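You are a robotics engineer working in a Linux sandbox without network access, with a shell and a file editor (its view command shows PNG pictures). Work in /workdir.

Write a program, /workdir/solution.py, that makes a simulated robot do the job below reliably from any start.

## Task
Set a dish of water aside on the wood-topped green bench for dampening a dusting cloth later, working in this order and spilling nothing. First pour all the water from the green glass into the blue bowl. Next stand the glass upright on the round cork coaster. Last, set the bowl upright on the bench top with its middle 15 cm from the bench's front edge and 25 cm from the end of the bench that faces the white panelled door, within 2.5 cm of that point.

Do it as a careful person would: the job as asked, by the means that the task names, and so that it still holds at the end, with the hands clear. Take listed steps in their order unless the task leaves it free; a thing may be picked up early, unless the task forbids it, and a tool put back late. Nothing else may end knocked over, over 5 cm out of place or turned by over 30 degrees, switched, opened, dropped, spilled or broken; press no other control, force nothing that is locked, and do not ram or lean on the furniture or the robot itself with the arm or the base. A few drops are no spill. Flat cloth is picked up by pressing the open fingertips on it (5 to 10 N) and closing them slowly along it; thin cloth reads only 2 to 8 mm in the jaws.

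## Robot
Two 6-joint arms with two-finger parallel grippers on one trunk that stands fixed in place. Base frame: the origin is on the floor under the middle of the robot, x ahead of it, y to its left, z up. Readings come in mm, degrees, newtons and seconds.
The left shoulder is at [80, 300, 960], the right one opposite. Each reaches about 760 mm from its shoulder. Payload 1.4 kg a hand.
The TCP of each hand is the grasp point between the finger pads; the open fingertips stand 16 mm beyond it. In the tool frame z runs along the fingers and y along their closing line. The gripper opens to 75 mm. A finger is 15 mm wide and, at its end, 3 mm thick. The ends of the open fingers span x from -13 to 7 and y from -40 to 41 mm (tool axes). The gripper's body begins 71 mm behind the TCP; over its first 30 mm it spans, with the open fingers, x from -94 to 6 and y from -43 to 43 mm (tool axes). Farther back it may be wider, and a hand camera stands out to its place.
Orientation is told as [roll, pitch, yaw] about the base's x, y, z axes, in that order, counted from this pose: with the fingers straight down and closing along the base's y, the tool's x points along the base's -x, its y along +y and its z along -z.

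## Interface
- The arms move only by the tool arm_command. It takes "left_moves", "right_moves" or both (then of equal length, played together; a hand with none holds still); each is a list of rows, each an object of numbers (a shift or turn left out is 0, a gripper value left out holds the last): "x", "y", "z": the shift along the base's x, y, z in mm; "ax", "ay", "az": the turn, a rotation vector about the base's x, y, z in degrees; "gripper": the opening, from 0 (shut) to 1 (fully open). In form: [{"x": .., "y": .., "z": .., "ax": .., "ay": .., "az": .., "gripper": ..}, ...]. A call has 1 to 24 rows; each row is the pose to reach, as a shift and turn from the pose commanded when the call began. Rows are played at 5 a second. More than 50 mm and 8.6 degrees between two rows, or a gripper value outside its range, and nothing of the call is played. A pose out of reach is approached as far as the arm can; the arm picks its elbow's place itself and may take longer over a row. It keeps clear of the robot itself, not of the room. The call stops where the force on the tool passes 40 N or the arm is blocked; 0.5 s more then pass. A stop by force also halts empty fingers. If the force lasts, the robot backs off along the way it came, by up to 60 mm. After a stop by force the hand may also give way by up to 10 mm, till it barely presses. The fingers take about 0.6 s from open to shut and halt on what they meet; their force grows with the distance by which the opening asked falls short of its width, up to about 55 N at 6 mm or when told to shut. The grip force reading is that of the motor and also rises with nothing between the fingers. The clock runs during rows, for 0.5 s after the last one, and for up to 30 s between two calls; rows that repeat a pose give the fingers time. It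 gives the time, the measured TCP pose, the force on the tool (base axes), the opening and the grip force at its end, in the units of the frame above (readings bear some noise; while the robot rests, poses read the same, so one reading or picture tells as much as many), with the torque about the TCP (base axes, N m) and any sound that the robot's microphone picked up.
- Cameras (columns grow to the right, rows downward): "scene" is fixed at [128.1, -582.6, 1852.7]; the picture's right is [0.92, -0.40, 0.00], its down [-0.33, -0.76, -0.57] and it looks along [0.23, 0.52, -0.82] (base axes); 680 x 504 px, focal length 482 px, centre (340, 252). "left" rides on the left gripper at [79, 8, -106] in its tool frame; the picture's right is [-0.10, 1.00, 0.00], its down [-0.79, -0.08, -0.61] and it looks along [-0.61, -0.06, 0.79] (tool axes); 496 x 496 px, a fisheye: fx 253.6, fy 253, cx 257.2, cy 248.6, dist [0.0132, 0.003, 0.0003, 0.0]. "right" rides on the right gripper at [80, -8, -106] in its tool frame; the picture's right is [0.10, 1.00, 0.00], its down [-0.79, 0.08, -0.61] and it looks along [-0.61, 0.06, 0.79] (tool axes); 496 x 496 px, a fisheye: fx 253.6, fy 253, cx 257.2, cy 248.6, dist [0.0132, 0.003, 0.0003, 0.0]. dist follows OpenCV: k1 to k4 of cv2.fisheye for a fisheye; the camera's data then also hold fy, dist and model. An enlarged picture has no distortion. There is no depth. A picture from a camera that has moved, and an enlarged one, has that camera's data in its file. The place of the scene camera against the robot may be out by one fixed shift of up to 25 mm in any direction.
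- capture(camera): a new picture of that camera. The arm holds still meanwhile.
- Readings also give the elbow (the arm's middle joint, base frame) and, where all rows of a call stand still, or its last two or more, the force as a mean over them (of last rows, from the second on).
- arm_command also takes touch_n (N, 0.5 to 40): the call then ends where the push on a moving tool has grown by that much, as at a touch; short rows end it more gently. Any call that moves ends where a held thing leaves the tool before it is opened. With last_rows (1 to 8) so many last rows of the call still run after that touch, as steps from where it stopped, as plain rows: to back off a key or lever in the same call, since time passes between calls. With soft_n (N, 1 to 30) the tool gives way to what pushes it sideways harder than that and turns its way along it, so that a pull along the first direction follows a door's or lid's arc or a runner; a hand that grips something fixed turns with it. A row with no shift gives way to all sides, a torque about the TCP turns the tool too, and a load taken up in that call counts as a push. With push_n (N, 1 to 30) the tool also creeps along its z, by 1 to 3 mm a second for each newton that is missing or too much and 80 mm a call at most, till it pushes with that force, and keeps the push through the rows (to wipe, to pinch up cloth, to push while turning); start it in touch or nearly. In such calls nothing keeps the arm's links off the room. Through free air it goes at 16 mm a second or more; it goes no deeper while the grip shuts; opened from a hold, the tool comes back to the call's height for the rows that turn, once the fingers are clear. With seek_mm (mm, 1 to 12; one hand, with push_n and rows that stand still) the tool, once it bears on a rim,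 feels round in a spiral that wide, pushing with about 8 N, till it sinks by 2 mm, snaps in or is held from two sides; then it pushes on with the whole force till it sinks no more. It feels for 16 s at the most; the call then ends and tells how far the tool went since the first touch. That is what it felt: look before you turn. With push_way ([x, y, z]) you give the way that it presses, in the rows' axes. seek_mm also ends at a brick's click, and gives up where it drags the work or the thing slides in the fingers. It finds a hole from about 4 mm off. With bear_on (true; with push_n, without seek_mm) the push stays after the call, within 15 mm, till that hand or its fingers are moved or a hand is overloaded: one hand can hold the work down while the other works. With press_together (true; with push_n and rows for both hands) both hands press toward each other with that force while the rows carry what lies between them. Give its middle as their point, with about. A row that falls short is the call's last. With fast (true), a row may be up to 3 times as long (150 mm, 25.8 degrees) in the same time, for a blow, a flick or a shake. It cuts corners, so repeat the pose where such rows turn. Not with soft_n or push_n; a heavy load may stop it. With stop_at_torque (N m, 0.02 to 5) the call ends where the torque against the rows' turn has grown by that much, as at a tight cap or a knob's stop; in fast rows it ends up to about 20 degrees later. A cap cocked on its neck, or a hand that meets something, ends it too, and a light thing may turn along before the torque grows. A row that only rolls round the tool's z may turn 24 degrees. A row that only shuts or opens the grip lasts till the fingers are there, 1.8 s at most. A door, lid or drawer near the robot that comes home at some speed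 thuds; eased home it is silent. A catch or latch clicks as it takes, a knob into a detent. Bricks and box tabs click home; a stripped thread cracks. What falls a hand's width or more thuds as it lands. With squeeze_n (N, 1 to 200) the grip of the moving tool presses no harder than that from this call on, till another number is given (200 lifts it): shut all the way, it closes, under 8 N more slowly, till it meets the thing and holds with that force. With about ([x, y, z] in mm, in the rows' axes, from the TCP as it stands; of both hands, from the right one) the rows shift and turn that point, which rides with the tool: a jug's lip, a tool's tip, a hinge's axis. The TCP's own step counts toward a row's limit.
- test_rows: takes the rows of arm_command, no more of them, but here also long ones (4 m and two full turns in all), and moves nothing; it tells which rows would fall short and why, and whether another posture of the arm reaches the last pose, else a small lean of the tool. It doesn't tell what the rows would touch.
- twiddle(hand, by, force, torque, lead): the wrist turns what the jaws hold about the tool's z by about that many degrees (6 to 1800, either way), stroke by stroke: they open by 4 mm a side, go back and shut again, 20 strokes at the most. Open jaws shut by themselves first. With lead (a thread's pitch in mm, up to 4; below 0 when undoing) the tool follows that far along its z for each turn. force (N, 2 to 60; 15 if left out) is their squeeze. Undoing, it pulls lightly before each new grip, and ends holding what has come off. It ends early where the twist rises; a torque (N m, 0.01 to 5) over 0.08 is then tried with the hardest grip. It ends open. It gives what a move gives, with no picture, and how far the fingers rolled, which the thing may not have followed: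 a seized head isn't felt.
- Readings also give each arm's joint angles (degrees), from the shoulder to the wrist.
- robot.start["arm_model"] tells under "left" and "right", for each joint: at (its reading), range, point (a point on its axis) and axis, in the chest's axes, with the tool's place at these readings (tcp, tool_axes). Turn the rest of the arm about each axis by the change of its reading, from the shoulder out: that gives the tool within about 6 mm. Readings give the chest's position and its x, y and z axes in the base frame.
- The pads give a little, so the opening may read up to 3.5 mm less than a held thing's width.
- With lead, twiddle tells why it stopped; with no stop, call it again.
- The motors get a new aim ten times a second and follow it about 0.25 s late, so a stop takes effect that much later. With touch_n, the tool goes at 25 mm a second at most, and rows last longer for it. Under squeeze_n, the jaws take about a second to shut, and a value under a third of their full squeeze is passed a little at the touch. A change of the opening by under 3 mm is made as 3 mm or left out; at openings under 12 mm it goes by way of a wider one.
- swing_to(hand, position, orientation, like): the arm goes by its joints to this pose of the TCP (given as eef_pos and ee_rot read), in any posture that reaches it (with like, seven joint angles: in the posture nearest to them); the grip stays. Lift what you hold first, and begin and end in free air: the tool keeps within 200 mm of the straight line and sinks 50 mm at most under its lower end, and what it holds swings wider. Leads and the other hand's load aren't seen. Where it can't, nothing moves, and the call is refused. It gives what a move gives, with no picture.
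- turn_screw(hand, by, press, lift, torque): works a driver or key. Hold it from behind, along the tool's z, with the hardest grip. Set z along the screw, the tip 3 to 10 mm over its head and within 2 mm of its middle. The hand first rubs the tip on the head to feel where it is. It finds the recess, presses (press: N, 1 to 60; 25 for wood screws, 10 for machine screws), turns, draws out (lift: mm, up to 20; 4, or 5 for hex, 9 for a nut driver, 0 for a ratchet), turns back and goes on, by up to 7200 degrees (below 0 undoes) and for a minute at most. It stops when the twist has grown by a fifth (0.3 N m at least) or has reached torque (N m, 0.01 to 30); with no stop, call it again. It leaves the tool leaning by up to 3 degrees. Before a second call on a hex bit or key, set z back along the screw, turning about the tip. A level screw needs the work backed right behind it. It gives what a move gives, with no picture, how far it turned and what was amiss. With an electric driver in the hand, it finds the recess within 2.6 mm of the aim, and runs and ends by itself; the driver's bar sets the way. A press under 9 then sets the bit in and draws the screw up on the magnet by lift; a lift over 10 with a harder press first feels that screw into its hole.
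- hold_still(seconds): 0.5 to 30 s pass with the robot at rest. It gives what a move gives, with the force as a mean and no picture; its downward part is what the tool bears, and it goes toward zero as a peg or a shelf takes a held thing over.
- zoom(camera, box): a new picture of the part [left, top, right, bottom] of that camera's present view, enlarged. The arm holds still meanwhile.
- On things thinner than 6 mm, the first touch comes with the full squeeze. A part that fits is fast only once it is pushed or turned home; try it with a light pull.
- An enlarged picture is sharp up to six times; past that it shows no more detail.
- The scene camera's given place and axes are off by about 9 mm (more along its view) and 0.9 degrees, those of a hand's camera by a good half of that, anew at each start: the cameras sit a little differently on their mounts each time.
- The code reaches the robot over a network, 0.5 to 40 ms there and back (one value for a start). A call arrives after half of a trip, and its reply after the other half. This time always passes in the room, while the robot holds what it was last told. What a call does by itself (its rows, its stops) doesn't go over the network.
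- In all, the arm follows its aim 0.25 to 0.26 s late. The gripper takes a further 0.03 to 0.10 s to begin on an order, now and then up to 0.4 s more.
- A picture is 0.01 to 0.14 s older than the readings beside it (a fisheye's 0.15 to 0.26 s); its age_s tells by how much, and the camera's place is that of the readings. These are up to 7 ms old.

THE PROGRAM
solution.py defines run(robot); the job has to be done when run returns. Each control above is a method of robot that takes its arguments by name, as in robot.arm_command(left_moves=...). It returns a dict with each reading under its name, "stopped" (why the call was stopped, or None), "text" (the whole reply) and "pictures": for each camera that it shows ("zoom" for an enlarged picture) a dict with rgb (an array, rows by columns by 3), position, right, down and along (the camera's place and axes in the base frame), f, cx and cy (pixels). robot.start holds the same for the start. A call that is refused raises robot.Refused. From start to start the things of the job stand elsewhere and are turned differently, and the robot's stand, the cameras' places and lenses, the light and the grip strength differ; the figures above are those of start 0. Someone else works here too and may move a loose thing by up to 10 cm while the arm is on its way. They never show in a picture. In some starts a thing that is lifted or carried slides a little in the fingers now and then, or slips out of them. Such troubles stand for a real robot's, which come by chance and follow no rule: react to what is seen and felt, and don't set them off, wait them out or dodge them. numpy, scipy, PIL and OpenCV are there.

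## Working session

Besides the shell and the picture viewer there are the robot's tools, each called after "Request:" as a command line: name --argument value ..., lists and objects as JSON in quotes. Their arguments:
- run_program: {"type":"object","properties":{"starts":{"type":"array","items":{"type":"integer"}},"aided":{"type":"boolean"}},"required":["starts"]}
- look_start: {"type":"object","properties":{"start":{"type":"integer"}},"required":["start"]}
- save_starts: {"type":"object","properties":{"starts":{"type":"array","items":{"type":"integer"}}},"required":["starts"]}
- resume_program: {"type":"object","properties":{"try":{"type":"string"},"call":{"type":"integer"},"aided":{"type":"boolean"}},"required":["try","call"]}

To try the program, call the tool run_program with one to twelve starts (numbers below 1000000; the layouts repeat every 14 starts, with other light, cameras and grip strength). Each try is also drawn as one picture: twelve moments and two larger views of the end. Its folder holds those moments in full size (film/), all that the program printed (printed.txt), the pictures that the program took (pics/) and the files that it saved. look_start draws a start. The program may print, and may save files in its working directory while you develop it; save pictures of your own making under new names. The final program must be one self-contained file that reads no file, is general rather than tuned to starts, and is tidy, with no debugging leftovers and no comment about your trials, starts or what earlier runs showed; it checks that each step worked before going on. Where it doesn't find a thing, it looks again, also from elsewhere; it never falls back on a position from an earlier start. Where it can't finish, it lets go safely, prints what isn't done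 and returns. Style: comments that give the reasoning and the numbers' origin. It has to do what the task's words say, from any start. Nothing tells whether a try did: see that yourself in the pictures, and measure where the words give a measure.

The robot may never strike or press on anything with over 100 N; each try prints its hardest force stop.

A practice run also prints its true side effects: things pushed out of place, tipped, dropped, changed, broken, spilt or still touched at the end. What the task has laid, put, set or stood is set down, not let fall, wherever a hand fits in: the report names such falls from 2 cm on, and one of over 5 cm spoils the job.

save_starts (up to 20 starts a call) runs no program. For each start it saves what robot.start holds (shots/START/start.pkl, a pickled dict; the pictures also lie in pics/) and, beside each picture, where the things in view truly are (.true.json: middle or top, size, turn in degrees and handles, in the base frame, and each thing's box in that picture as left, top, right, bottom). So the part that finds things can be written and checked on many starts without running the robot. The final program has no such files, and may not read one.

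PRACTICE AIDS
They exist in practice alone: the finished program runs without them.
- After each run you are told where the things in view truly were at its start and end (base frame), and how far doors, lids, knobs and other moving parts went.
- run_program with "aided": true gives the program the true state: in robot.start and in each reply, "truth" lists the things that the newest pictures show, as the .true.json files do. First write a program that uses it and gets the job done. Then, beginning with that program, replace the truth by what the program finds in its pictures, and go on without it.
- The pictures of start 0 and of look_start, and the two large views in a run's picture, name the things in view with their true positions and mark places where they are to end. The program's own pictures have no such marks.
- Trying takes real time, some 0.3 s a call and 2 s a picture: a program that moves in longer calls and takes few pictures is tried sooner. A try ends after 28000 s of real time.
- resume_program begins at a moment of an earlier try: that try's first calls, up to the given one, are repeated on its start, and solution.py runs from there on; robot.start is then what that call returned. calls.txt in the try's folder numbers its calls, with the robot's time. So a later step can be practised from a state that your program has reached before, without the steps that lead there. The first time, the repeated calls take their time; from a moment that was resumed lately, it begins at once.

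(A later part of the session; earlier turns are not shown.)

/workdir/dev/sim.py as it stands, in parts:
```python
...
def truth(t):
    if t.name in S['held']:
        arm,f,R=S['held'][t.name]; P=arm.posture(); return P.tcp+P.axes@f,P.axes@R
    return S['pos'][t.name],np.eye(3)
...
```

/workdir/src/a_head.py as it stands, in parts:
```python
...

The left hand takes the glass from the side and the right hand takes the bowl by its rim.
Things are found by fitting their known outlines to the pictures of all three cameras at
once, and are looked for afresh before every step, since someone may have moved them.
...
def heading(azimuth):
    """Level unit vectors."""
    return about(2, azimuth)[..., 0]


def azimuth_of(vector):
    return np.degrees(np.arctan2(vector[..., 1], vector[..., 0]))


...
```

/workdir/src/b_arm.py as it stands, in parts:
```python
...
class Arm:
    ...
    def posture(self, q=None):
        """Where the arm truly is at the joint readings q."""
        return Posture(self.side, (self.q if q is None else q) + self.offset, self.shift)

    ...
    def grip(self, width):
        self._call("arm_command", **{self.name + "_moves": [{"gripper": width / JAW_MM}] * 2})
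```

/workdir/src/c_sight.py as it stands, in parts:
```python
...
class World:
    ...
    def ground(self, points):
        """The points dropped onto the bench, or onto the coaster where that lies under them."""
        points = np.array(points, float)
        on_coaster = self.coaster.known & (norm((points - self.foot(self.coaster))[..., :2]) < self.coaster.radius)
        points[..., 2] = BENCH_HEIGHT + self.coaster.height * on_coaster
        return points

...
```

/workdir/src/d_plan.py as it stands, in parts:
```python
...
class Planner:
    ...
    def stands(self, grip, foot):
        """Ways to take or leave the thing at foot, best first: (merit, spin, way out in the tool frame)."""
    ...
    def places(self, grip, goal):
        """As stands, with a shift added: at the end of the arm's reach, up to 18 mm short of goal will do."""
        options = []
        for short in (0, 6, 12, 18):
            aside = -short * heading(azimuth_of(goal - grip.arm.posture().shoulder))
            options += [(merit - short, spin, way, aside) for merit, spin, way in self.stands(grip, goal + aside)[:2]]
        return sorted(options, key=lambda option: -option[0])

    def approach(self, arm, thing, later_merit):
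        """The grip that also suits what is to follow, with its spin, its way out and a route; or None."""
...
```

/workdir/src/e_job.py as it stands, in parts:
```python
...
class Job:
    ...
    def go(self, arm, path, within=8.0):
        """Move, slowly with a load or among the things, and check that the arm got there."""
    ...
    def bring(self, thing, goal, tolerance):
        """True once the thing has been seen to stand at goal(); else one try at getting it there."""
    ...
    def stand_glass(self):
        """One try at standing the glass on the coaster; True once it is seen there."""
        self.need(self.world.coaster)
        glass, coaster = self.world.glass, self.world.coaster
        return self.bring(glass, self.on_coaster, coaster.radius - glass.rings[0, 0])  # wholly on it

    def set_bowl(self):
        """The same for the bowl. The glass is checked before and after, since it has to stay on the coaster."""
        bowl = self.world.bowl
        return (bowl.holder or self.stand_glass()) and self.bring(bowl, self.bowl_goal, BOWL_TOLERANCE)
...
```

```bash
cd /workdir && sed -n 760,1130p solution.py
```

```text
    def find_bench_edge(self, view, which):
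        """Scan for the front edge (0) or the end (1): the line with wood on its inner side only."""
        shifts = np.arange(-300, 300, 5.0)[:, None]
        along = np.arange(30, (WORK_LENGTH, BENCH_DEPTH - 100)[which], 10.0)
        depths, sides = self.depths(view), []
        for inward in (15, -20):
            place = (shifts + inward, along)
            rays = self.rays(view, self.on_bench(*np.broadcast_arrays(*(place[::-1] if which else place))))
            in_view = view.sample(depths, rays) > norm(rays)
            sides.append(np.where(in_view, view.sample(view.maps["bench"], rays), np.nan))
        # The arms may hide most of it, but the 150 mm asked for are more than a thing is wide.
        steps = sides[0] - sides[1]
        score = np.nansum(steps, 1) / np.maximum(np.isfinite(steps).sum(1), 30)
        if score.max() < 0.5:
            return False
        numbers = self.numbers("bench")
        numbers[which] += shifts[score > 0.9 * score.max()].mean()
        self.belief.mean[self.belief.index["bench"]] = numbers
        return True

    def depths(self, view, but=None):
        """For each pixel, how far away the robot or a thing other than but hides what lies behind."""
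        outlines = []
        for arm in self.arms.values():
            errors, own = self.numbers(arm.name), arm.name == view.camera
            middles, radii = Posture(arm.side, arm.q + errors[:6], errors[6:]).balls(arm.width)
            count = GRIPPER_BALLS if own else len(radii)  # the rest of its own arm is behind a camera
            rays, radii = self.rays(view, middles[:count]), radii[:count]
            ahead = unit(rays)[:, None]
            side = unit(np.cross(ahead, [0.1, 1, 0]))
            rims = circle(12)[:, :1] * side + circle(12)[:, 1:2] * np.cross(ahead, side)
            outlines += zip(norm(rays) * (not own), rays[:, None] + rims * (radii[:, None, None] + 3 * (not own)))
        for thing in self.things:
            if thing.known and thing is not but and not thing.flat:
                rays = self.rays(view, placed(*self.frame(thing), thing.surface(16) * [1.08, 1.08, 1.03]))
                outlines.append((norm(rays.mean(0)), rays))
        if but is self.bowl and not but.holder:  # the press is as blue, so what lies before it is left out too
            for low, high in PRESS[1:]:
                points = grid(*np.linspace(low - 15, high + 15, 4).T)
                outlines.append((0, self.rays(view, placed(*self.frame("bench"), points))))
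        depths = np.full(view.colour.shape[:2], 1e4, np.float32)
        for depth, rays in sorted(outlines, key=lambda outline: -outline[0]):
            if unit(rays)[:, 2].min() > -0.2:
                cv2.fillConvexPoly(depths, cv2.convexHull(view.pixels(rays).round().astype(np.int32)), depth)
        return depths

    def likeness(self, view, thing, feet, depths):
        """For each place, the step in the thing's colour across its outline, and the share of it in view."""
        eye = self.camera(view)[0]
        points, out = thing.rim_points(feet, eye)
        distance = norm(feet + thing.height / 2 * UP - eye)[:, None]

        def colour(outward):
            rays = self.rays(view, points + outward * out)
            return np.where(view.sample(depths, rays) > distance, view.sample(view.maps[thing.name], rays), np.nan)

        # Inside it is tried at two depths, since one may fall on a stripe or a highlight.
        steps = np.clip(colour(-4) - colour(4) if thing.flat else np.fmax(colour(-6), colour(-17)) - colour(8), -1, 1)
        share = np.isfinite(steps).mean(1)
        # A small visible part proves little, however well it fits.
        return np.nansum(steps, 1) / steps.shape[1] / np.maximum(share, 0.8 if thing.flat else 0.6), share

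    def search(self, view, thing, prior):
        """Try the thing at all places where it may be by now, and start its fit from the best."""
        if thing.holder:
            if thing.holder.name == view.camera:
                self.search_in_hand(view, thing, prior)
            return True
        foot, eye = self.foot(thing), self.camera(view)[0]
        if thing.known and norm(eye - foot) > 300 + 1.5 * (eye - foot)[2]:
            return False  # from low down and far off, a pixel's error would pass for a move
        if thing is self.can and eye[2] < BENCH_HEIGHT + thing.height + 30:
            return False  # its grey top doesn't show against the walls
        pitch = 4 if thing.flat else 8
        if thing.known:  # someone may move it by 100 mm, and the view may be off by some more
            offsets = grid(*[np.arange(-128, 129, pitch)] * 2)
            feet = foot + np.pad(offsets[norm(offsets) <= 128], ((0, 0), (0, 1)))
        else:
            feet = self.on_bench(*grid(np.arange(20, BENCH_DEPTH - 20, pitch), np.arange(20, WORK_LENGTH, pitch)).T)
        places = self.in_bench(feet)
        feet = feet[(places[:, 0] > 10) & (to_box(places, PRESS[0]) > thing.rings[0, 0] - 8)]
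        if not len(feet):
            return False
        if not thing.flat:
            feet = self.ground(feet)
        depths = self.depths(view, thing)
        score, share = np.concatenate([self.likeness(view, thing, feet[k:k + 4000], depths)
                                       for k in range(0, len(feet), 4000)], 1)
        if thing.flat:  # from low down or far off it is a mere line that the wood's grain can mimic
            steep = (eye - feet)[:, 2] / norm(eye - feet)
            clear = (steep > 0.3) & (steep * view.focus[0] * 2 * thing.radius / norm(eye - feet) > 14)
            score, share = score * clear, share * clear
        # A thing in plain view scores 0.7 to 1, chance patterns up to 0.6. At its old place less
        # will do, and the better that place fits, or the less of it shows, the more another needs.
        distance = norm(feet - foot)
        best, stay, same = np.argmax(score), np.argmax(score - 9 * (distance > 20)), np.argmin(distance)
        shown = share[same] if thing.known else 0
        thing.missed |= shown > 0.7 and score[stay] < 0.25
        if score[best] < 0.5 + 0.45 * max(score[stay] * thing.known, (1 - shown) / 2):
            best = stay
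            if not thing.known or score[stay] < 0.4:
                return False
        if thing.known and score[same] > 0.88 * score[best]:
            self.belief.blur(thing.name, STANDING_FOUND / 2)
            return True
        near = (score > 0.9 * score[best]) & (norm(feet - feet[best]) < 30)
        self.belief.reset(thing.name, np.r_[feet[near, :2].mean(0), feet[best, 2], 0, 0], STANDING_FOUND)
        if thing.known:
            prior.mean[prior.index[thing.name][2]] = feet[best, 2]
        else:
            prior.reset(thing.name, self.numbers(thing.name), STANDING_FOUND)
        thing.known = True
        return True

    def search_in_hand(self, view, thing, prior):
        """Between two flat pads a thing can slide any way along them, and swivel."""
        foot, rest = self.own_pose(thing)
        (eye, camera), (tcp, tool) = self.camera(view), self.frame(thing.holder)
        eye, camera = (eye - tcp) @ tool, tool.T @ camera
        slides, swivels = grid(np.arange(-36, 37, 4), [0], np.arange(-36, 37, 4)), np.arange(-20, 21, 4)
        slides = slides[norm(slides) < 38]
        gap, depths = STRIPE * view.focus[0] / norm(eye), self.depths(view, thing)
        scores = []
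        for swivel in swivels:
            origin, axes = about(1, swivel) @ foot - eye, about(1, swivel) @ rest
            points, directions = thing.outline(-origin @ axes, 32)
            rays = unit(placed(origin + slides, axes, points)) @ camera
            middle = origin + axes[:, 2] * thing.height / 2
            normals = outward(placed(origin, axes, points), directions @ axes.T, middle) @ camera
            offsets = view.edges(np.vstack(rays), np.tile(normals, (len(slides), 1)), np.array([6.0]), thing.tint, gap)
            # An edge with the thing's own colour beyond it, such as the water line, is not its outline.
            beyond = np.nan_to_num(view.sample(view.maps[thing.name], rays + 8 / view.focus[0] * normals))
            hits = np.nan_to_num(np.exp(-(offsets.reshape(beyond.shape) / 5) ** 2)) * (1 - beyond)
            hits[~(view.sample(depths, rays) > 0)] = 0.5  # what is out of sight speaks neither for nor against
            scores.append(hits.mean(1))
        change = np.hypot(norm(slides), swivels[:, None])
        scores = np.array(scores) - 0.001 * change  # if alike, the least change wins
        swivel, slide = np.unravel_index(np.argmax(scores), scores.shape)
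        # A small change is left to the fit. A long slide of the glass shows at its two ends alone
        # and gains about 0.16 over that; chance gains up to 0.05.
        if scores.max() < max(scores[change < 7.5].max() + 0.08, 0.5):
            return
        turned = about(1, swivels[swivel])
        tilt = turned @ rest[:, 2] @ thing.rest
        angles = -math.degrees(math.atan2(tilt[1], tilt[2])), math.degrees(math.asin(tilt[0]))
        for belief in (self.belief, prior):
            belief.reset(thing.name, np.r_[turned @ foot + slides[slide], angles], HELD_FOUND)
        prior.blur(thing.name, self.slips(thing))

    def outlines(self, view, things):
        """Edges to look for: body, points and directions in its frame, a point inside it, tint."""
        eye = self.camera(view)[0]
        over = self.in_bench(eye)
        # An edge that the camera sees from outside the bench shows the slab's lower rim.
        front, end = -BENCH_SLAB * (over[0] < 0), -BENCH_SLAB * (over[1] < 0)
        first = 20 if self.end_known else 250
        lines = [((0, first, front), (0, WORK_LENGTH, front))]
        if self.end_known:
            lines.append(((20, 0, end), (BENCH_DEPTH - 100, 0, end)))
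        if view.camera != "scene":  # from above, a shelf hides the back edge
            lines.append(((BENCH_DEPTH, first, 0), (BENCH_DEPTH, 900, 0)))
        for start, stop in np.array(lines, float):
            yield "bench", np.linspace(start, stop, 40), stop - start, np.array([BENCH_DEPTH / 2, 500, 0]), WOOD_TINT
        arm = self.arms.get(view.camera)
        if arm and arm.width > JAW_MM - 0.3 and not any(thing.holder for thing in self.things):
            for mirror in ([1, 1, 1], [1, -1, 1]):
                starts, stops = FINGER_EDGES[:, 0] * mirror, FINGER_EDGES[:, 1] * mirror
                yield (arm, np.linspace(starts, stops, 6).reshape(-1, 3), np.tile(stops - starts, (6, 1)),
                       np.array([-8.0, 44, -25]) * mirror, FINGER_TINT)
        for thing in things:
            foot, axes = self.frame(thing)
            yield (thing, *thing.outline((eye - foot) @ axes), thing.rings[:, 1].mean() * UP, thing.tint)

    def fit(self, view, things, prior, slacks=(12, 8, 4, 2, 0)):
        """Pull the outlines onto the picture's edges, searching only as far as the estimate is unsure.

        Gives the measurements, and for each outline the share of it that has an edge close by.
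        """
        depths = {body: self.depths(view, body) for body in ["bench"] + things}
        support = {}
        for slack in slacks:  # pixels by which an edge may lie off without being taken for a stray one
            mean = self.belief.mean
            variants = np.vstack([mean, mean + 1e-3 * np.eye(len(mean))])
            eyes, cameras = self.camera(view, variants)
            found = []
            for body, points, directions, inside, tint in self.outlines(view, things):
                origins, axes = self.frame(body, variants)
                origins, axes = apply(cameras.transpose(0, 2, 1), origins - eyes), cameras.transpose(0, 2, 1) @ axes
                rays = placed(origins, axes, points)
                distance, middle, rays = norm(rays[0]), origins[0] + axes[0] @ inside, unit(rays)
                normals = outward(rays[0], directions @ axes[0].T, middle)
                slopes = np.sum((rays[1:] - rays[0]) * normals, -1).T * view.focus[0] / 1e-3
                bias = self.belief.index[body.name + " outline"] if body in things else []
                slopes[:, bias] = 1
                unsure = np.sqrt(np.sum(slopes @ self.belief.cov * slopes, 1))
                gap = STRIPE * view.focus[0] / distance.min() * (body is self.bowl)
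                offsets = view.edges(rays[0], normals, np.clip(3 * unsure, 3, 40), tint, gap) - mean[bias].sum()
                use = np.isfinite(offsets)
                if not isinstance(body, Arm):
                    use &= view.sample(depths[body], rays[:1])[0] > (distance if body == "bench" else norm(middle))
                # An edge is good to half a pixel and half a millimetre, but to several near the
                # bowl's foot, where the glaze mirrors the wood. Neighbours err alike, so a whole
                # outline counts as eight points.
                rough = 0.5 + 4 * (body is self.bowl) * ramp(points[:, 2], 35, 15)
                scatter = np.hypot(0.5, rough * view.focus[0] / distance)
                support[body] = np.mean(use & (np.abs(offsets) < 2.5 * scatter))
                scatter = np.maximum(scatter, np.minimum(unsure, slack))
                found.append(np.c_[slopes, offsets + slopes @ mean, scatter, np.full(len(use), 8 / len(use))][use])
            found = np.vstack(found)
            slopes, (values, scatter, worth) = found[:, :-3], found[:, -3:].T
            for _ in range(4):  # stray edges lose their say
                weights = worth / (scatter ** 2 + (values - slopes @ self.belief.mean) ** 2 / 2)
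                weights *= weights * scatter ** 2 / worth
                self.belief = prior.given(slopes, values, weights)[0]
        return (slopes, values, weights), support


# ---------------------------------------------------------------- where the arms can go

# What is built into the room, as boxes (low corner, high corner) in the bench frame.
BENCH_BOX = np.array([(0, 0, -900), (BENCH_DEPTH, 3000, 0)])
FIXTURES = np.array([*PRESS, [(70, 1195, 0), (560, 3000, 80)],  # the tools beyond the press
                     [(BENCH_DEPTH, -900, -900), (900, 3000, 900)]])  # the wall

# The robot's own body, base frame.
TRUNK_BOX = np.array([(-200, -450, 0), (145, 450, 895)])
MAST = np.array([-30.0, 0.0, 900.0]), 45.0, 1000.0  # foot, radius, height

THINGS_HEIGHT = 140.0  # over the tallest loose thing, the glass on the coaster
CARRY_HEIGHT = 22.0  # low, so that a thing that slips comes to no harm
STANDOFF = 80.0  # the open fingertips are then 30 mm clear of the glass
SPINS = np.arange(-170.0, 180.0, 10.0)

# The pour: tilt, and the lip's distance short of the bowl's middle and its height over the bench.
# The glass keeps 13 mm off the bowl's rim, and the lip is well inside that rim from 35 degrees on,
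# before even a glass filled to 25 mm under its rim runs. At 112 degrees it drains completely.
POUR = np.array([(0, 88, 153), (18, 58, 143), (35, 36, 128), (60, 28, 108), (90, 22, 96), (112, 18, 96)], float)


class Grip:
    """How a thing sits in a hand: its foot and its axes in the tool frame."""

    def __init__(self, arm, thing, foot, rest):
        self.arm, self.thing, self.foot, self.rest = arm, thing, foot, rest
        self.dip = math.degrees(math.asin(-rest[2, 2]))

    def joints(self, feet, spin, back=0.0, tilt=np.eye(3)):
        """With the thing at feet, turned by spin and then tilted, and the tool drawn back by a shift in its frame."""
        tool = tilt @ about(2, spin) @ self.rest.T
        return self.arm.joints_for(feet + apply(tool, back - self.foot), tool)

    def pouring(self, bowl, azimuth, spin, extra, tilts):
        """Joints at these tilts of a pour toward an azimuth, extra mm higher than the lowest."""
        short, height = (np.interp(tilts, POUR[:, 0], POUR[:, k])[..., None] for k in (1, 2))
        lips = bowl - short * heading(azimuth) + (height + np.expand_dims(extra * ramp(tilts, 0, 60), -1)) * UP
        tilt = about(2, azimuth) @ about(1, tilts) @ about(2, -azimuth)
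        feet = lips - apply(tilt, self.thing.radius * heading(azimuth) + self.thing.height * UP)
        return self.joints(feet, spin, tilt=tilt)

    def skin(self):
        """Points all over the thing, tool frame."""
        heights = np.linspace(*self.thing.rings[[0, -1], 1], 6)
        radii = np.interp(heights, self.thing.rings[:, 1], self.thing.rings[:, 0])
        return placed(self.foot, self.rest, np.concatenate([r * circle(12) + h * UP for r, h in zip(radii, heights)]))


def side_grips(arm, glass):
    """The flatter the hand, the farther it reaches, but the higher it must hold to keep its camera off the bench."""
    for dip, height in ((5, 104), (10, 95), (15, 86), (22, 80), (30, 80), (40, 84), (55, 95)):
        rest = tool_axes(0, dip).T
        yield Grip(arm, glass, rest @ (-height * UP), rest)


def rim_grips(arm, bowl):
    """One finger inside and one outside, flat on the wall (which leans 16 degrees), 14 mm under the rim."""
    for dip in (80, 65, 50, 38):
        for side in (1, -1):
            rest = (about(0, -16 * side) @ tool_axes(0, dip)).T
            yield Grip(arm, bowl, rest @ -np.array([0, 59.0 * side, 49.0]), rest)


def merit_of(room, paths):
    """Room counts, the more the scarcer it is, and a wrist that is swung or rolled far counts against."""
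    swing, roll = np.abs(paths[..., 4:]).max(1).T
    return 12 * np.log(np.maximum(room, 1)) - (swing / 30) ** 2 - (roll / 70) ** 2


def best(options):
    return options[0][0] if options else -np.inf


class Planner:
    """Chooses grips, pours and ways by the room that they leave."""

    def __init__(self, world):
        self.world = world
        self.random = np.random.default_rng(0)
        self.blind = True  # till the bench has been searched, anything may stand anywhere on it

    def gaps(self, arm, q, held=None, ignore=()):
        """For each joint set, the gap in mm to each obstacle, and last to the joints' limits.

        What is flat or belongs to the robot is well known, and counts as that much farther off.
        """
        q = np.reshape(q, (-1, 6))
        limits = 4 * np.minimum(joint_room(q), 78 - np.abs(q[:, 4]))  # beyond, hand meets wrist
        able = limits > 0
        posture = arm.posture(q[able])
        middles, radii = posture.balls(JAW_MM)
        hand, upper_arm = middles[:, :HAND_BALLS], middles[:, -4:]
        own = norm(hand[:, :, None] - upper_arm[:, None]) - radii[-4:] - radii[:HAND_BALLS, None]
        gaps = [own.min(-1) + 15, to_box(hand - arm.shift, TRUNK_BOX) - radii[:HAND_BALLS] + 15,
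                to_box(self.world.in_bench(middles), BENCH_BOX) - radii + 20]
        if self.blind:
            gaps.append(to_box(self.world.in_bench(middles), BENCH_BOX + THINGS_HEIGHT * UP) - radii)
        if held:
            skin = placed(posture.tcp, posture.axes, held.skin())
            middles, radii = np.concatenate([middles, skin], 1), np.r_[radii, np.zeros(skin.shape[1])]
            gaps.append(to_box(self.world.in_bench(skin), BENCH_BOX) + 25)
            if self.world.coaster not in ignore:  # what slips over its edge would land askew
                feet = posture.tcp + posture.axes @ held.foot
                apart = norm((feet - self.world.foot(self.world.coaster))[:, None, :2])
                gaps.append(apart - self.world.coaster.radius - held.thing.rings[0, 0] + 20)
        in_bench = self.world.in_bench(middles)
        gaps += [to_box(in_bench, box) - radii for box in FIXTURES] + [to_post(middles - arm.shift, *MAST) - radii]
        for thing in self.world.things:
            if thing.known and thing.holder is not arm and thing not in ignore:
                apart = to_post(middles, self.world.foot(thing), thing.radius, thing.height)
                gaps.append(apart - radii + 25 * thing.flat)
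        for other in self.world.arms.values():
            if other is not arm:
                theirs, sizes = other.posture().balls(JAW_MM)
                apart = (cdist(middles.reshape(-1, 3), theirs) - sizes).min(1)
                gaps.append(apart.reshape(middles.shape[:2]) - radii - 10)
        table = np.full((len(q), len(gaps) + 1), -99.0)
        table[able] = np.column_stack([gap.min(1) for gap in gaps] + [limits[able]])
        return table

    def room(self, arm, q, held=None, ignore=()):
        """The least gap; over 50 mm, more is no better."""
        return np.minimum(self.gaps(arm, q, held, ignore).min(1), 50).reshape(np.shape(q)[:-1])

    def views(self, arm, target):
        """Joint sets, best first, that show the hand's camera a point from nearby, with the hand
        above all things, the arm out of the scene camera's lines of sight to them, and room left
        round the bowl for the other hand."""
        yaw, dip, distance = self.random.uniform((-80, 25, 280), (80, 70, 800), (1500, 3)).T
        axes = tool_axes(yaw, dip)
        q = arm.joints_for(target - distance[:, None] * axes[..., 2] - axes @ self.world.mounts[arm.name][0], axes)
        good = (self.room(arm, q) > 35) & ~self.low(arm, q)
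        q, distance = q[good], distance[good]
        middles, radii = arm.posture(q).balls(JAW_MM)
        merit = -distance / 20 - (q[:, 4] / 20) ** 2
        merit -= 40 * ramp((norm(middles - self.world.foot(self.world.bowl) - 150 * UP) - radii).min(1), 300, 200)
        eye = np.array(self.world.link.robot.start["pictures"]["scene"]["position"])
        for thing in self.world.things:
            if thing.known:
                aside = norm(np.cross(middles - eye, unit(self.world.foot(thing) - eye))) - radii
                merit -= 12 * ramp(aside.min(1), 70, 10)
        return q[np.argsort(-merit)]

    @staticmethod
    def low(arm, q):
        """Whether the hand is down among the things, where one that is moved could get in its way."""
        middles, radii = arm.posture(q).balls(JAW_MM)
        return (middles[..., 2] - radii)[..., :HAND_BALLS].min(-1) < BENCH_HEIGHT + THINGS_HEIGHT + 15

    def free_spot(self, thing, near, margin=0.0):
        """The nearest place where the thing can stand: well on the bench, and clear of the others
        or, for the glass, wholly on the coaster."""
        world = self.world
```

```bash
cd /workdir && wc -l dev/sim.py && sed -n 1,200p dev/sim.py | cut -c1-260; cat final.sh
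```

```text
105 dev/sim.py
"""kinematic mock of the whole job with a thing moved at a random moment: sim.py first last [thing]"""
import pickle,sys,time,os,traceback
for f in ('a_head','b_arm','c_sight','d_plan','e_job'): exec(open(f'/workdir/src/{f}.py').read())
from mock import LAY,setq
from multiprocessing import Pool
np.set_printoptions(precision=0,suppress=True,linewidth=200)
V=os.environ.get('V'); S={}
def log(*a):
    if V: print(*a)
    if a[0] in ('CHANGED','INTERRUPTED'): S['ev'].append(str(a[1])[:40])
    if a[0]=='take': S['ev'].append(a[1][0]+a[2][0]+a[3][4:6])
def describe(job): return ''
class Refused(Exception): pass
def refresh(arm):
    P=Posture(arm.side,arm.q); r=arm.link.readings
    r[arm.name+'_eef_pos']=P.tcp; r[arm.name+'_ee_rot']=Rotation.from_matrix(P.axes@FINGERS_DOWN).as_euler('xyz',degrees=True)
def truth(t):
    if t.name in S['held']:
        arm,f,R=S['held'][t.name]; P=arm.posture(); return P.tcp+P.axes@f,P.axes@R
    return S['pos'][t.name],np.eye(3)
def maybe_move(arm):
    w=S['w']; t=getattr(w,S['which'])
    if S['moved'] is not None or os.environ.get('STILL') or t.name in S['held']: return
    d=norm(arm.posture().tcp-S['pos'][t.name]-60*UP)
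    if S['when']=='near' and not(150<d<S['dist'] and not S['job'].planner.blind): return
    if t is w.coaster and norm(S['pos']['glass']-S['pos']['coaster'])<50: return
    rng=S['rng']
    for _ in range(50):
        p=S['pos'][t.name]+heading(rng.uniform(0,360))*rng.uniform(50,100); b=w.in_bench(p)
        if b[0]<t.radius+10 or to_box(b,PRESS[0])<t.radius+10: continue
        if min(norm(p[:2]-a.posture().shoulder[:2]) for a in w.arms.values())>max(S['reach'],min(norm(S['pos'][t.name][:2]-a.posture().shoulder[:2]) for a in w.arms.values())): continue
        if any(norm((p-truth(o)[0])[:2])<t.radius+o.radius+15 for o in w.things if o is not t): continue
        if any((to_post(m,p,t.radius,t.height)-r).min()<40 for m,r in [a.posture().balls(75) for a in w.arms.values()]): continue
        S['moved']=(S['pos'][t.name][:2].copy(),p[:2].copy(),'poured' if S['job'].poured else 'held' if S['held'] else 'early'); S['pos'][t.name]=p; log('MOVE',t.name,p); return
def play(self,rows,weight=None):
    if weight is not None: self.weight=weight
    w=S['w']
    for q in np.asarray(rows,float):
        assert np.all(np.isfinite(q)),'nan row'
        setq(self,np.clip(q,JOINT_LOW-2,JOINT_HIGH+2)); refresh(self); maybe_move(self)
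        m,r=self.posture().balls(75)
        for t in w.things:
            if t.name in S['held']: continue
            foot=S['pos'][t.name]; g=to_post(m,foot,t.radius,t.height)-r
            gripping=t in (w.glass,w.bowl) and norm(w.foot(t)-foot)<10 and norm(self.posture().tcp-foot-70*UP)<190
            if not gripping and g.min()<0: S['hit'].add(self.name+'>'+t.name)
            for n in S['held']:
                h=getattr(w,n); sk=placed(*truth(h),h.surface(12))
                if to_post(sk,foot,t.radius,t.height).min()<-1 and not t.flat: S['hit'].add(n+'>'+t.name)
        if 'glass' in S['held']:
            f,R=truth(w.glass); tilt=angle_between(R[:,2],UP)
            if tilt>40:
                lip=f+131*R[:,2]-34*unit(UP-R[2,2]*R[:,2])
                if norm((lip-S['pos']['bowl'])[:2])>50 and S['water']: S['hit'].add('spill')
                if tilt>100: S['water']=False
Arm.play=play
def grip(self,width):
    w=S['w']; P=self.posture(); t=min((w.glass,w.bowl),key=lambda t:norm(truth(t)[0]+70*UP-P.tcp))
    if width>0:
        if t.name in S['held']: S['pos'][t.name]=w.ground(truth(t)[0]); del S['held'][t.name]
    elif norm(w.foot(t)-S['pos'][t.name])<8:
        S['held'][t.name]=(self,(S['pos'][t.name]-P.tcp)@P.axes,P.axes.T); width=65 if t is w.glass else 5
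    self.link.readings[self.name+'_gripper_width']=width
Arm.grip=grip
def look(w,*cams):
    S['looks']+=1
    for t in w.things:
        t.missed=False; t.seen=S['rng'].random()<0.9
        if t.seen and not t.holder:
            t.known=True; w.belief.reset(t.name,np.r_[S['pos'][t.name],0,0],STANDING_FOUND)
World.look=look
def one(seed):
    rng=np.random.default_rng(seed); k=seed%14; L=LAY[k]
    while seed>=10000:
        front,end=L[4][0]-287,rng.choice([-680,-630,-580,-530,-480,-430,-380,-330,-280]); U=rng.uniform
        P=np.array([(U(35,230),U(500,900)),(U(60,170),U(340,560)),(U(70,380),U(630,920)),(120,U(740,1020)) if U()<.7 else (U(45,190),870)])+(front,end)
        D=cdist(P,P)+999*np.eye(4); A=cdist(np.vstack([P[:3],(front+150,end+250)]),[(80,300),(80,-300)])
        if D.min()>130 and A[:3,0].max()<740 and A[[1,3],1].max()<680 and to_box(np.c_[P[:3]-(front,end),[0,0,0]],PRESS[0]).min()>48:
            L=[*map(tuple,P.round()),(front+287,end+860)]; break
    class R:
        start=pickle.load(open(f'/workdir/shots/{k}/start.pkl','rb'))
        def hold_still(s,seconds): return {}
    R.Refused=Refused
    init=Job.__init__
    def new(job,robot):
        init(job,robot); w=job.world; S.update(job=job,w=w)
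        w.belief.reset('bench',(L[4][0]-287,L[4][1]-860,0),(1,1,1)); w.front_known=w.end_known=True
        for a in w.arms.values():
            sh=rng.normal(0,(8,4,3)); a.shift=sh; w.belief.mean[w.belief.index[a.name][6:]]=sh
        job.planner.random=rng
    Job.__init__=new
    which=sys.argv[3] if len(sys.argv)>3 else ['glass','bowl','coaster','can'][seed//14%4]
    S.update(rng=rng,pos={n:np.r_[p,900.] for n,p in zip(('glass','bowl','coaster','can'),L)},held={},ev=[],hit=set(),looks=0,water=True,which=which,moved=None,when=rng.choice(['near','near','early']),dist=rng.uniform(200,350),reach=720)
    out=[]; globals()['print']=(lambda *a:out.append(' '.join(map(str,a)))) if not V else __builtins__.print
    t=time.time()
    try: run(R())
    except Exception: out.append(traceback.format_exc()[-400:])
    del globals()['print']; Job.__init__=init
    ok=out and out[0].startswith('Done') and not S['hit']
    return '%s %d L%d %s %s looks %d %.0fs %s %s %s'%('ok  ' if ok else 'FAIL',seed,k,which,S['moved'],S['looks'],time.time()-t,S['ev'][:8],S['hit'] or '','' if ok else [[o.split('; ')[-1] for o in out],np.array(L).tolist()])
if __name__=='__main__':
    seeds=range(int(sys.argv[1]),int(sys.argv[2]))
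    if V: print(one(seeds[0]))
    else:
        for l in Pool(2).imap(one,seeds): print(l.replace('array','').replace('.,',',').replace('.]',']'),flush=True)
cd /workdir; cat src/a_head.py src/b_arm.py src/c_sight.py src/d_plan.py src/e_job.py | grep -v '#DEV' | grep -vE '^\s*log\(' > solution.py; python3 -c "import ast;ast.parse(open('/workdir/solution.py').read())"
```

```bash
cd /workdir/dev && python3 - <<'E'
s=open('sim.py').read()
s=s.replace("S['pos'][t.name]=w.ground(truth(t)[0]); del S['held'][t.name]",
"""
            p=truth(t)[0]
            if t is w.glass and not S['water'] and not S.get('kicked'):
                S['kicked']=True; p=S['pos']['coaster']+float(os.environ.get('KICK',23))*heading(azimuth_of(p-P.shoulder))
            S['pos'][t.name]=w.ground(p); del S['held'][t.name]""")
s=s.replace("S.update(rng=rng,","S.update(kicked=False,rng=rng,")
open('sim_kick.py','w').write(s)
E
export OMP_NUM_THREADS=1 STILL=1; for s in 4 18 32 46 60 74; do python3 sim_kick.py $s $((s+1)); done 2>&1 | cut -c1-260; python3 sim_kick.py 0 14 | cut -c1-200
```

```text
FAIL 4 L4 glass None looks 34 3s ['lg5 '] {'left>glass'} [['no hand can do that with the glass from where it stands.'], [[678, 111], [576, -154], [814, 300], [600, 340], [767, 280]]]
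FAIL 18 L4 bowl None looks 33 3s ['lg5 '] {'left>glass'} [['no hand can do that with the glass from where it stands.'], [[678, 111], [576, -154], [814, 300], [600, 340], [767, 280]]]
FAIL 32 L4 coaster None looks 35 3s ['lg5 '] {'left>glass'} [['no hand can do that with the glass from where it stands.'], [[678, 111], [576, -154], [814, 300], [600, 340], [767, 280]]]
FAIL 46 L4 can None looks 32 4s ['lg5 '] {'left>glass'} [['no hand can do that with the glass from where it stands.'], [[678, 111], [576, -154], [814, 300], [600, 340], [767, 280]]]
FAIL 60 L4 glass None looks 32 4s ['lg5 '] {'left>glass'} [['no hand can do that with the glass from where it stands.'], [[678, 111], [576, -154], [814, 300], [600, 340], [767, 280]]]
FAIL 74 L4 bowl None looks 33 4s ['lg5 '] {'left>glass'} [['no hand can do that with the glass from where it stands.'], [[678, 111], [576, -154], [814, 300], [600, 340], [767, 280]]]
FAIL 0 L0 glass None looks 43 8s ['lg22', 'lg40', 'rb36'] {'left>glass'} [['Done: the water is in the bowl, the glass on the coaster and the bowl at its place.'], [[541, 76], [403, -113], [613, 265], 
FAIL 1 L1 glass None looks 47 8s ['lg5 ', 'lg55', 'rb36'] {'left>glass'} [['Done: the water is in the bowl, the glass on the coaster and the bowl at its place.'], [[691, 61], [543, -2], [559, 257], [5
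FAIL 2 L2 glass None looks 44 8s ['lg5 ', 'lg40', 'rb36'] {'left>glass'} [['Done: the water is in the bowl, the glass on the coaster and the bowl at its place.'], [[377, 123], [445, -15], [614, 307], 
FAIL 3 L3 glass None looks 52 8s ['lg10', 'lg15', 'rb36'] {'left>glass'} [['Done: the water is in the bowl, the glass on the coaster and the bowl at its place.'], [[466, 451], [499, 61], [749, 375], [
FAIL 4 L4 glass None looks 34 4s ['lg5 '] {'left>glass'} [['no hand can do that with the glass from where it stands.'], [[678, 111], [576, -154], [814, 300], [600, 340], [767, 280]]]
FAIL 5 L5 glass None looks 45 10s ['lg22', 'lg40', 'rb36'] {'left>glass'} [['Done: the water is in the bowl, the glass on the coaster and the bowl at its place.'], [[441, 124], [448, -25], [596, 338],
FAIL 6 L6 glass None looks 53 34s ['lg22', 'lg40', 'rb36'] {'left>glass'} [['Done: the water is in the bowl, the glass on the coaster and the bowl at its place.'], [[443, 70], [474, -108], [579, 219],
FAIL 7 L7 glass None looks 45 9s ['lg10', 'lg22', 'rb36'] {'left>glass'} [['Done: the water is in the bowl, the glass on the coaster and the bowl at its place.'], [[439, 242], [446, -119], [611, 170],
FAIL 8 L8 glass None looks 55 9s ['lg5 ', 'lg30', 'rb36'] {'left>glass'} [['Done: the water is in the bowl, the glass on the coaster and the bowl at its place.'], [[501, 396], [480, 46], [626, 533], [
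FAIL 9 L9 glass None looks 49 9s ['lg22', 'lg22', 'rb36'] {'left>glass'} [['Done: the water is in the bowl, the glass on the coaster and the bowl at its place.'], [[510, 307], [454, 151], [698, 429], 
FAIL 10 L10 glass None looks 47 9s ['lg10', 'lg22', 'rb36'] {'left>glass'} [['Done: the water is in the bowl, the glass on the coaster and the bowl at its place.'], [[430, 264], [496, 111], [726, 269]
FAIL 11 L11 glass None looks 31 6s ['lg5 '] {'left>glass'} [['no hand can do that with the glass from where it stands.'], [[676, 105], [540, -113], [808, 206], [600, 307], [767, 380]]]
FAIL 12 L12 glass None looks 47 7s ['lg5 ', 'lg10', 'rb36'] {'left>glass'} [['Done: the water is in the bowl, the glass on the coaster and the bowl at its place.'], [[512, 271], [613, -19], [784, 256]
FAIL 13 L13 glass None looks 46 9s ['lg10', 'lg22', 'rb36'] {'left>glass'} [['Done: the water is in the bowl, the glass on the coaster and the bowl at its place.'], [[388, 299], [483, 55], [630, 332],
```

```bash
cd /workdir/dev && cat pd.py; cat sum.py; ls ../runs | awk -F'_start' '{print $1}' | uniq -c | tail -16 | tr '\n' ' '; echo; for r in ../runs/0[23]*; do n=${r##*start}; l=$((n%14)); if [ $l = 4 -o $l = 11 ]; then echo -n "$(basename $r):L$l:$(wc -l < $r/printed.txt) "; fi; done
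```

```text
"""true path of the glass during its last put-down"""
import pickle,sys,numpy as np,re
np.set_printoptions(precision=1,suppress=True,linewidth=200)
for run in sys.argv[1:]:
    L=pickle.load(open(f'../runs/{run}/log.pkl','rb')); lines=open(f'../runs/{run}/log.txt').read().split('\n')
    p=[int(l.split()[0]) for l in lines if 'placed glass' in l][0]; d=max(int(l.split()[0]) for l in lines if ' down ' in l and int(l.split()[0])<p)
    co=None; out=[]
    for k,(n,kw,r) in enumerate(L[:d+5]):
        for t in r.get('truth') or []:
            if 'coaster' in t['name']: co=np.array(t['centre'])
        if k>=d-4 and n!='capture':
            for t in r.get('truth') or []:
                if 'glass' in t['name']: out.append('%d%s:%s t%d'%(k,'D' if k==d else '',(np.array(t['centre'])-co-[0,0,68]).astype(int),t['tilt']))
    print(run,' '.join(out))
"""events and margins of dev runs: sum.py RUN..."""
import sys,re,pickle,numpy as np
np.set_printoptions(precision=1,suppress=True)
for d in sys.argv[1:]:
    L=open(d+'/log.txt').read().split('\n')
    ev=[re.sub(r'; the commanded.*','',l)[:70] for l in L if re.match(r'\d+ (CHANGED|INTERRUPTED)',l)]
    pl=[l.split('placed ')[1] for l in L if ' placed ' in l]
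    po=[re.search(r'poured ([\d.]+) (\[.*?\])',l).groups() for l in L if ' poured ' in l]
    tk=[' '.join(l.split()[2:6]) for l in L if ' take ' in l]
    print(d.split('/')[-1],'L%d'%(int(d.split('start')[-1])%14),[(a[:5],b) for a,b in po],pl,len(tk),ev)
      1 016       1 017       1 018       1 019      10 020      12 023       9 024      12 025      12 026       1 027      12 028      12 029      12 030      12 031       2 032      12 033 
020_start11:L11:2 023_start109:L11:2 023_start11:L11:4 023_start200:L4:4 023_start207:L11:4 024_start109:L11:52 024_start214:L4:7 025_start109:L11:5 025_start228:L4:4 026_start109:L11:4 026_start235:L11:4 026_start242:L4:5 026_start249:L11:5 027_start249:L11:17 028_start256:L4:13 029_start1005:L11:1 030_start305:L11:5 031_start2013:L11:1 031_start2020:L4:1 033_start3000:L4:1 033_start3007:L11:1 
```

```bash
cd /workdir && grep -n "DEV\|log(" src/e_job.py src/d_plan.py src/b_arm.py src/a_head.py | cut -c1-220
```

```text
src/e_job.py:32:        log('look', cameras, describe(self))
src/e_job.py:49:                log('look_at', arm.name, describe(self))
src/e_job.py:105:        first = arm.miss(path[-1])  #DEV
src/e_job.py:109:        log('go', arm.name, 'miss %.1f -> %.1f' % (first, arm.miss(path[-1])), 'w %.2f' % arm.weight, 'width', arm.width)
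src/e_job.py:169:        log('take', arm.name, thing.name, 'dip %.0f spin %.0f' % (grip.dip, spin), way, len(legs))
src/e_job.py:181:        log('shut', arm.width)
src/e_job.py:197:        first = arm.miss(path[-1])  #DEV
src/e_job.py:199:        log('lift miss %.1f -> %.1f w %.2f' % (first, arm.miss(path[-1]), arm.weight), arm.width)
src/e_job.py:211:        log('down', self.world.foot(grip.thing) - foot, arm.width)
src/e_job.py:238:        log('stand', grip.thing.name, 'spin', spin, way, aside, len(legs))
src/e_job.py:252:        log('placed', thing.name, self.world.foot(thing) - goal())
src/e_job.py:283:        log('recovered', describe(self))
src/e_job.py:309:        log('pour', azimuth, spin, extra, len(legs))
src/e_job.py:326:            log('72', arm.miss(tilted(72.0)), describe(self))
src/e_job.py:328:            log('112', arm.miss(tilted(full)), describe(self))
src/e_job.py:332:            foot, axes = world.frame(world.glass)  #DEV
src/e_job.py:333:            lip = foot + world.glass.height * axes[:, 2] - world.glass.radius * unit(UP - axes[2, 2] * axes[:, 2])  #DEV
src/e_job.py:334:            log('poured', angle_between(axes[:, 2], UP), lip - world.foot(world.bowl), 'w', arm.weight, describe(self))
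src/e_job.py:341:        log('upright w', arm.weight)
src/e_job.py:391:                log('CHANGED', sys.exc_info()[1])
src/e_job.py:394:                log('INTERRUPTED', mishap)
src/d_plan.py:70:    return 12 * np.log(np.maximum(room, 1)) - (swing / 30) ** 2 - (roll / 70) ** 2
```

```bash
cd /workdir/dev && R=""; for r in ../runs/02[4-8]* ../runs/030*; do n=${r##*start}; l=$((n%14)); if [ $l = 4 -o $l = 11 -o $l = 12 ] && [ -f $r/log.pkl ]; then R="$R $(basename $r)"; fi; done; for r in $R; do python3 pd.py $r 2>&1 | tail -1 | cut -c1-330; grep -h "stand glass\|placed glass" ../runs/$r/log.txt | cut -c1-150 | tr '\n' '|'; echo; done
```

```text
IndexError: list index out of range
64 stand glass spin 0.0 [-0. -0. -1.] [ 0. -0.  0.] 1|
024_start214 205:[-1  3 36] t6 206:[-1  2 17] t4 207:[ 1  3 32] t6 208:[2 2 9] t5 209D:[2 2 2] t5 210:[2 3 2] t5 211:[8 4 0] t0 212:[8 4 0] t0 213:[8 4 0] t0
167 stand glass spin 20.0 [-0.5 -0.  -0.9] [0. 0. 0.] 2|218 placed glass [5.2 3.2 0. ]|
025_start109 110:[-11   1   5] t1 111:[-11   1   4] t1 112:[-11   2   4] t1 113:[-10   2   0] t1 114D:[-4  0  1] t3 115:[-5  0  1] t3 116:[-1 -1  0] t0 117:[-1 -1  0] t0 118:[-1 -1  0] t0
97 stand glass spin 0.0 [-0. -0. -1.] [-6.   0.7 -0. ] 1|123 placed glass [-0.  -1.1  0. ]|
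025_start228 95:[-14  -1  27] t3 96:[-13   0  19] t2 97:[-18   0   1] t1 98:[-16   0   6] t1 99D:[-7  0  0] t0 100:[-8  0  0] t1 101:[-9  0  0] t0 102:[-9  0  0] t0
70 stand glass spin 20.0 [-0. -0. -1.] [-6. -0. -0.] 1|108 placed glass [-7.3 -0.   0. ]|
026_start109 85:[-1 -2  9] t1 86:[-1 -2 10] t2 87:[ 0 -2  1] t2 88:[ 0 -2  2] t2 89D:[ 1 -1  1] t3 90:[ 1 -1  1] t3 91:[ 5 -3  0] t0 92:[ 5 -3  0] t0 93:[ 5 -3  0] t0
67 stand glass spin 0.0 [-0. -0. -1.] [ 0. -0.  0.] 1|98 placed glass [ 5.2 -3.2  0. ]|
026_start235 79:[-5 -2  2] t2 80:[-6 -1  1] t1 81:[-3 -2  1] t2 82:[-5 -1  0] t1 83D:[-1 -1  0] t1 84:[-1 -2  0] t1 85:[ 0 -2  0] t0 86:[ 0 -2  0] t0 87:[ 0 -2  0] t0
66 stand glass spin 10.0 [-0. -0. -1.] [ 0. -0.  0.] 1|92 placed glass [ 0.8 -2.9  0. ]|
026_start236 75:[ 0 -3 21] t3 76:[ 0 -3  8] t3 77:[ 1 -3  7] t3 78:[ 1 -2  2] t3 79D:[ 2 -2  1] t3 80:[ 2 -2  1] t3 81:[ 6 -3  0] t0 82:[ 6 -3  0] t0
63 stand glass spin -10.0 [-0. -0. -1.] [ 0. -0.  0.] 1|87 placed glass [ 6.9 -3.7  0. ]|
026_start242 93:[-26  -2   4] t3 94:[-22  -3  19] t5 95:[-16  -2   2] t4 96:[-19  -1   8] t4 97D:[-15  -1   2] t5 98:[-15  -1   2] t5 99:[-9  0  0] t0 100:[-9  0  0] t0 101:[-9  0  0] t0
71 stand glass spin 20.0 [-0.5 -0.  -0.9] [-6.  -0.1 -0. ] 1|85 stand glass spin 20.0 [-0.5 -0.  -0.9] [-18.   -0.1  -0. ] 1|106 placed glass [-9.2 -0.7  0. ]|
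026_start249 104:[-1 -2 21] t5 105:[-1 -2 25] t5 106:[ 1 -2 27] t6 107:[ 1 -2 10] t5 108D:[ 3 -1  2] t6 109:[ 3 -1  2] t6 110:[10 -2  0] t0 111:[10 -2  0] t0 112:[10 -2  0] t0
86 stand glass spin 0.0 [-0. -0. -1.] [ 0. -0.  0.] 1|117 placed glass [11.  -2.9  0. ]|
028_start256 103:[ 0 -1 14] t5 104:[ 2 -1 15] t6 105:[ 0 -1  9] t5 106:[ 2 -1  2] t5 107D:[ 3 -1  2] t6 108:[ 4 -1  2] t6 109:[11  1  0] t0 110:[11  1  0] t0
81 stand glass spin 20.0 [-0. -0. -1.] [ 0. -0.  0.] 1|91 stand glass spin 20.0 [-0. -0. -1.] [0. 0. 0.] 1|114 placed glass [11.1  0.6  0. ]|
030_start305 73:[-7 -1  1] t2 74:[-6 -1 22] t4 75:[-6  0  8] t4 76:[-7  0  3] t3 77D:[-4 -1  2] t5 78:[-3 -1  2] t5 79:[ 3 -1  0] t0 80:[ 3 -1  0] t0 81:[ 3 -1  0] t0
60 stand glass spin 0.0 [-0.5 -0.  -0.9] [-6.   0.7 -0. ] 1|88 placed glass [ 3.1 -1.5  0. ]|
030_start306 80:[-2  1 22] t1 81:[-3  2  5] t1 82D:[-2  1  1] t2 83:[-2  1  1] t2 84:[0 1 0] t0 85:[0 1 0] t0 86:[0 1 0] t0
68 stand glass spin -10.0 [-0. -0. -1.] [ 0. -0.  0.] 1|90 placed glass [ 1.2 -0.7  0. ]|
```

```bash
cd /workdir && cp -r src tmp/src_bak_033 && python3 - <<'E'
import re
def sub(f,a,b):
    s=open(f).read(); assert s.count(a)==1,(f,a,s.count(a)); open(f,'w').write(s.replace(a,b))
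sub('src/d_plan.py','''        options = []
        for short in (0, 6, 12, 18):
            aside = -short * heading(azimuth_of(goal - grip.arm.posture().shoulder))
            options += [(merit - short, spin, way, aside) for merit, spin, way in self.stands(grip, goal + aside)[:2]]
''','''        away = heading(azimuth_of(goal - grip.arm.posture().shoulder))
        # What lands beyond reach cannot be taken again, and a glass that has swivelled by 5 degrees
        # in the fingers rocks outward by 6 mm when let go. So with little reach to spare, the aim is short.
        shorts = (0, 6, 12, 18) if self.stands(grip, goal + 20 * away) else (6, 12, 18)
        options = [(merit - short, spin, way, -short * away)
                   for short in shorts for merit, spin, way in self.stands(grip, goal - short * away)[:2]]
''')
sub('src/e_job.py','''        glass, coaster = self.world.glass, self.world.coaster
        return self.bring(glass, self.on_coaster, coaster.radius - glass.rings[0, 0])  # wholly on it
''','''        glass, coaster = self.world.glass, self.world.coaster
        # It is to stand wholly on the cork. Only where no hand can get at it to put that right may it
        # overhang by a quarter of its base's width, with which it still stands firm.
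        in_reach = glass.holder or any(self.planner.approach(arm, glass, lambda _: 0) for arm in (self.left, self.right))
        return self.bring(glass, self.on_coaster, coaster.radius - glass.rings[0, 0] * (1 if in_reach else 0.5))
''')
sub('src/a_head.py','''The left hand takes the glass from the side and the right hand takes the bowl by its rim.
''','''The glass is taken from the side and the bowl by its rim, each by the hand nearer to its place.
''')
E
tail -c 200 src/b_arm.py | cat -A | tail -5; head -c 120 src/c_sight.py | cat -A | head -4; sh final.sh; awk 'length>120{print FILENAME": "FNR": "length}' solution.py; python3 - <<'E'
s=open('/workdir/solution.py').read(); print(s.count('\n\n\n\n'))
E
```

```text
$
    def grip(self, width):$
        self._call("arm_command", **{self.name + "_moves": [{"gripper": width / JAW_MM}] * 2})$
$
$
$
# ---------------------------------------------------------------- what things look like$
$
# The bench frame has its orisolution.py: 1615: 121
1
```

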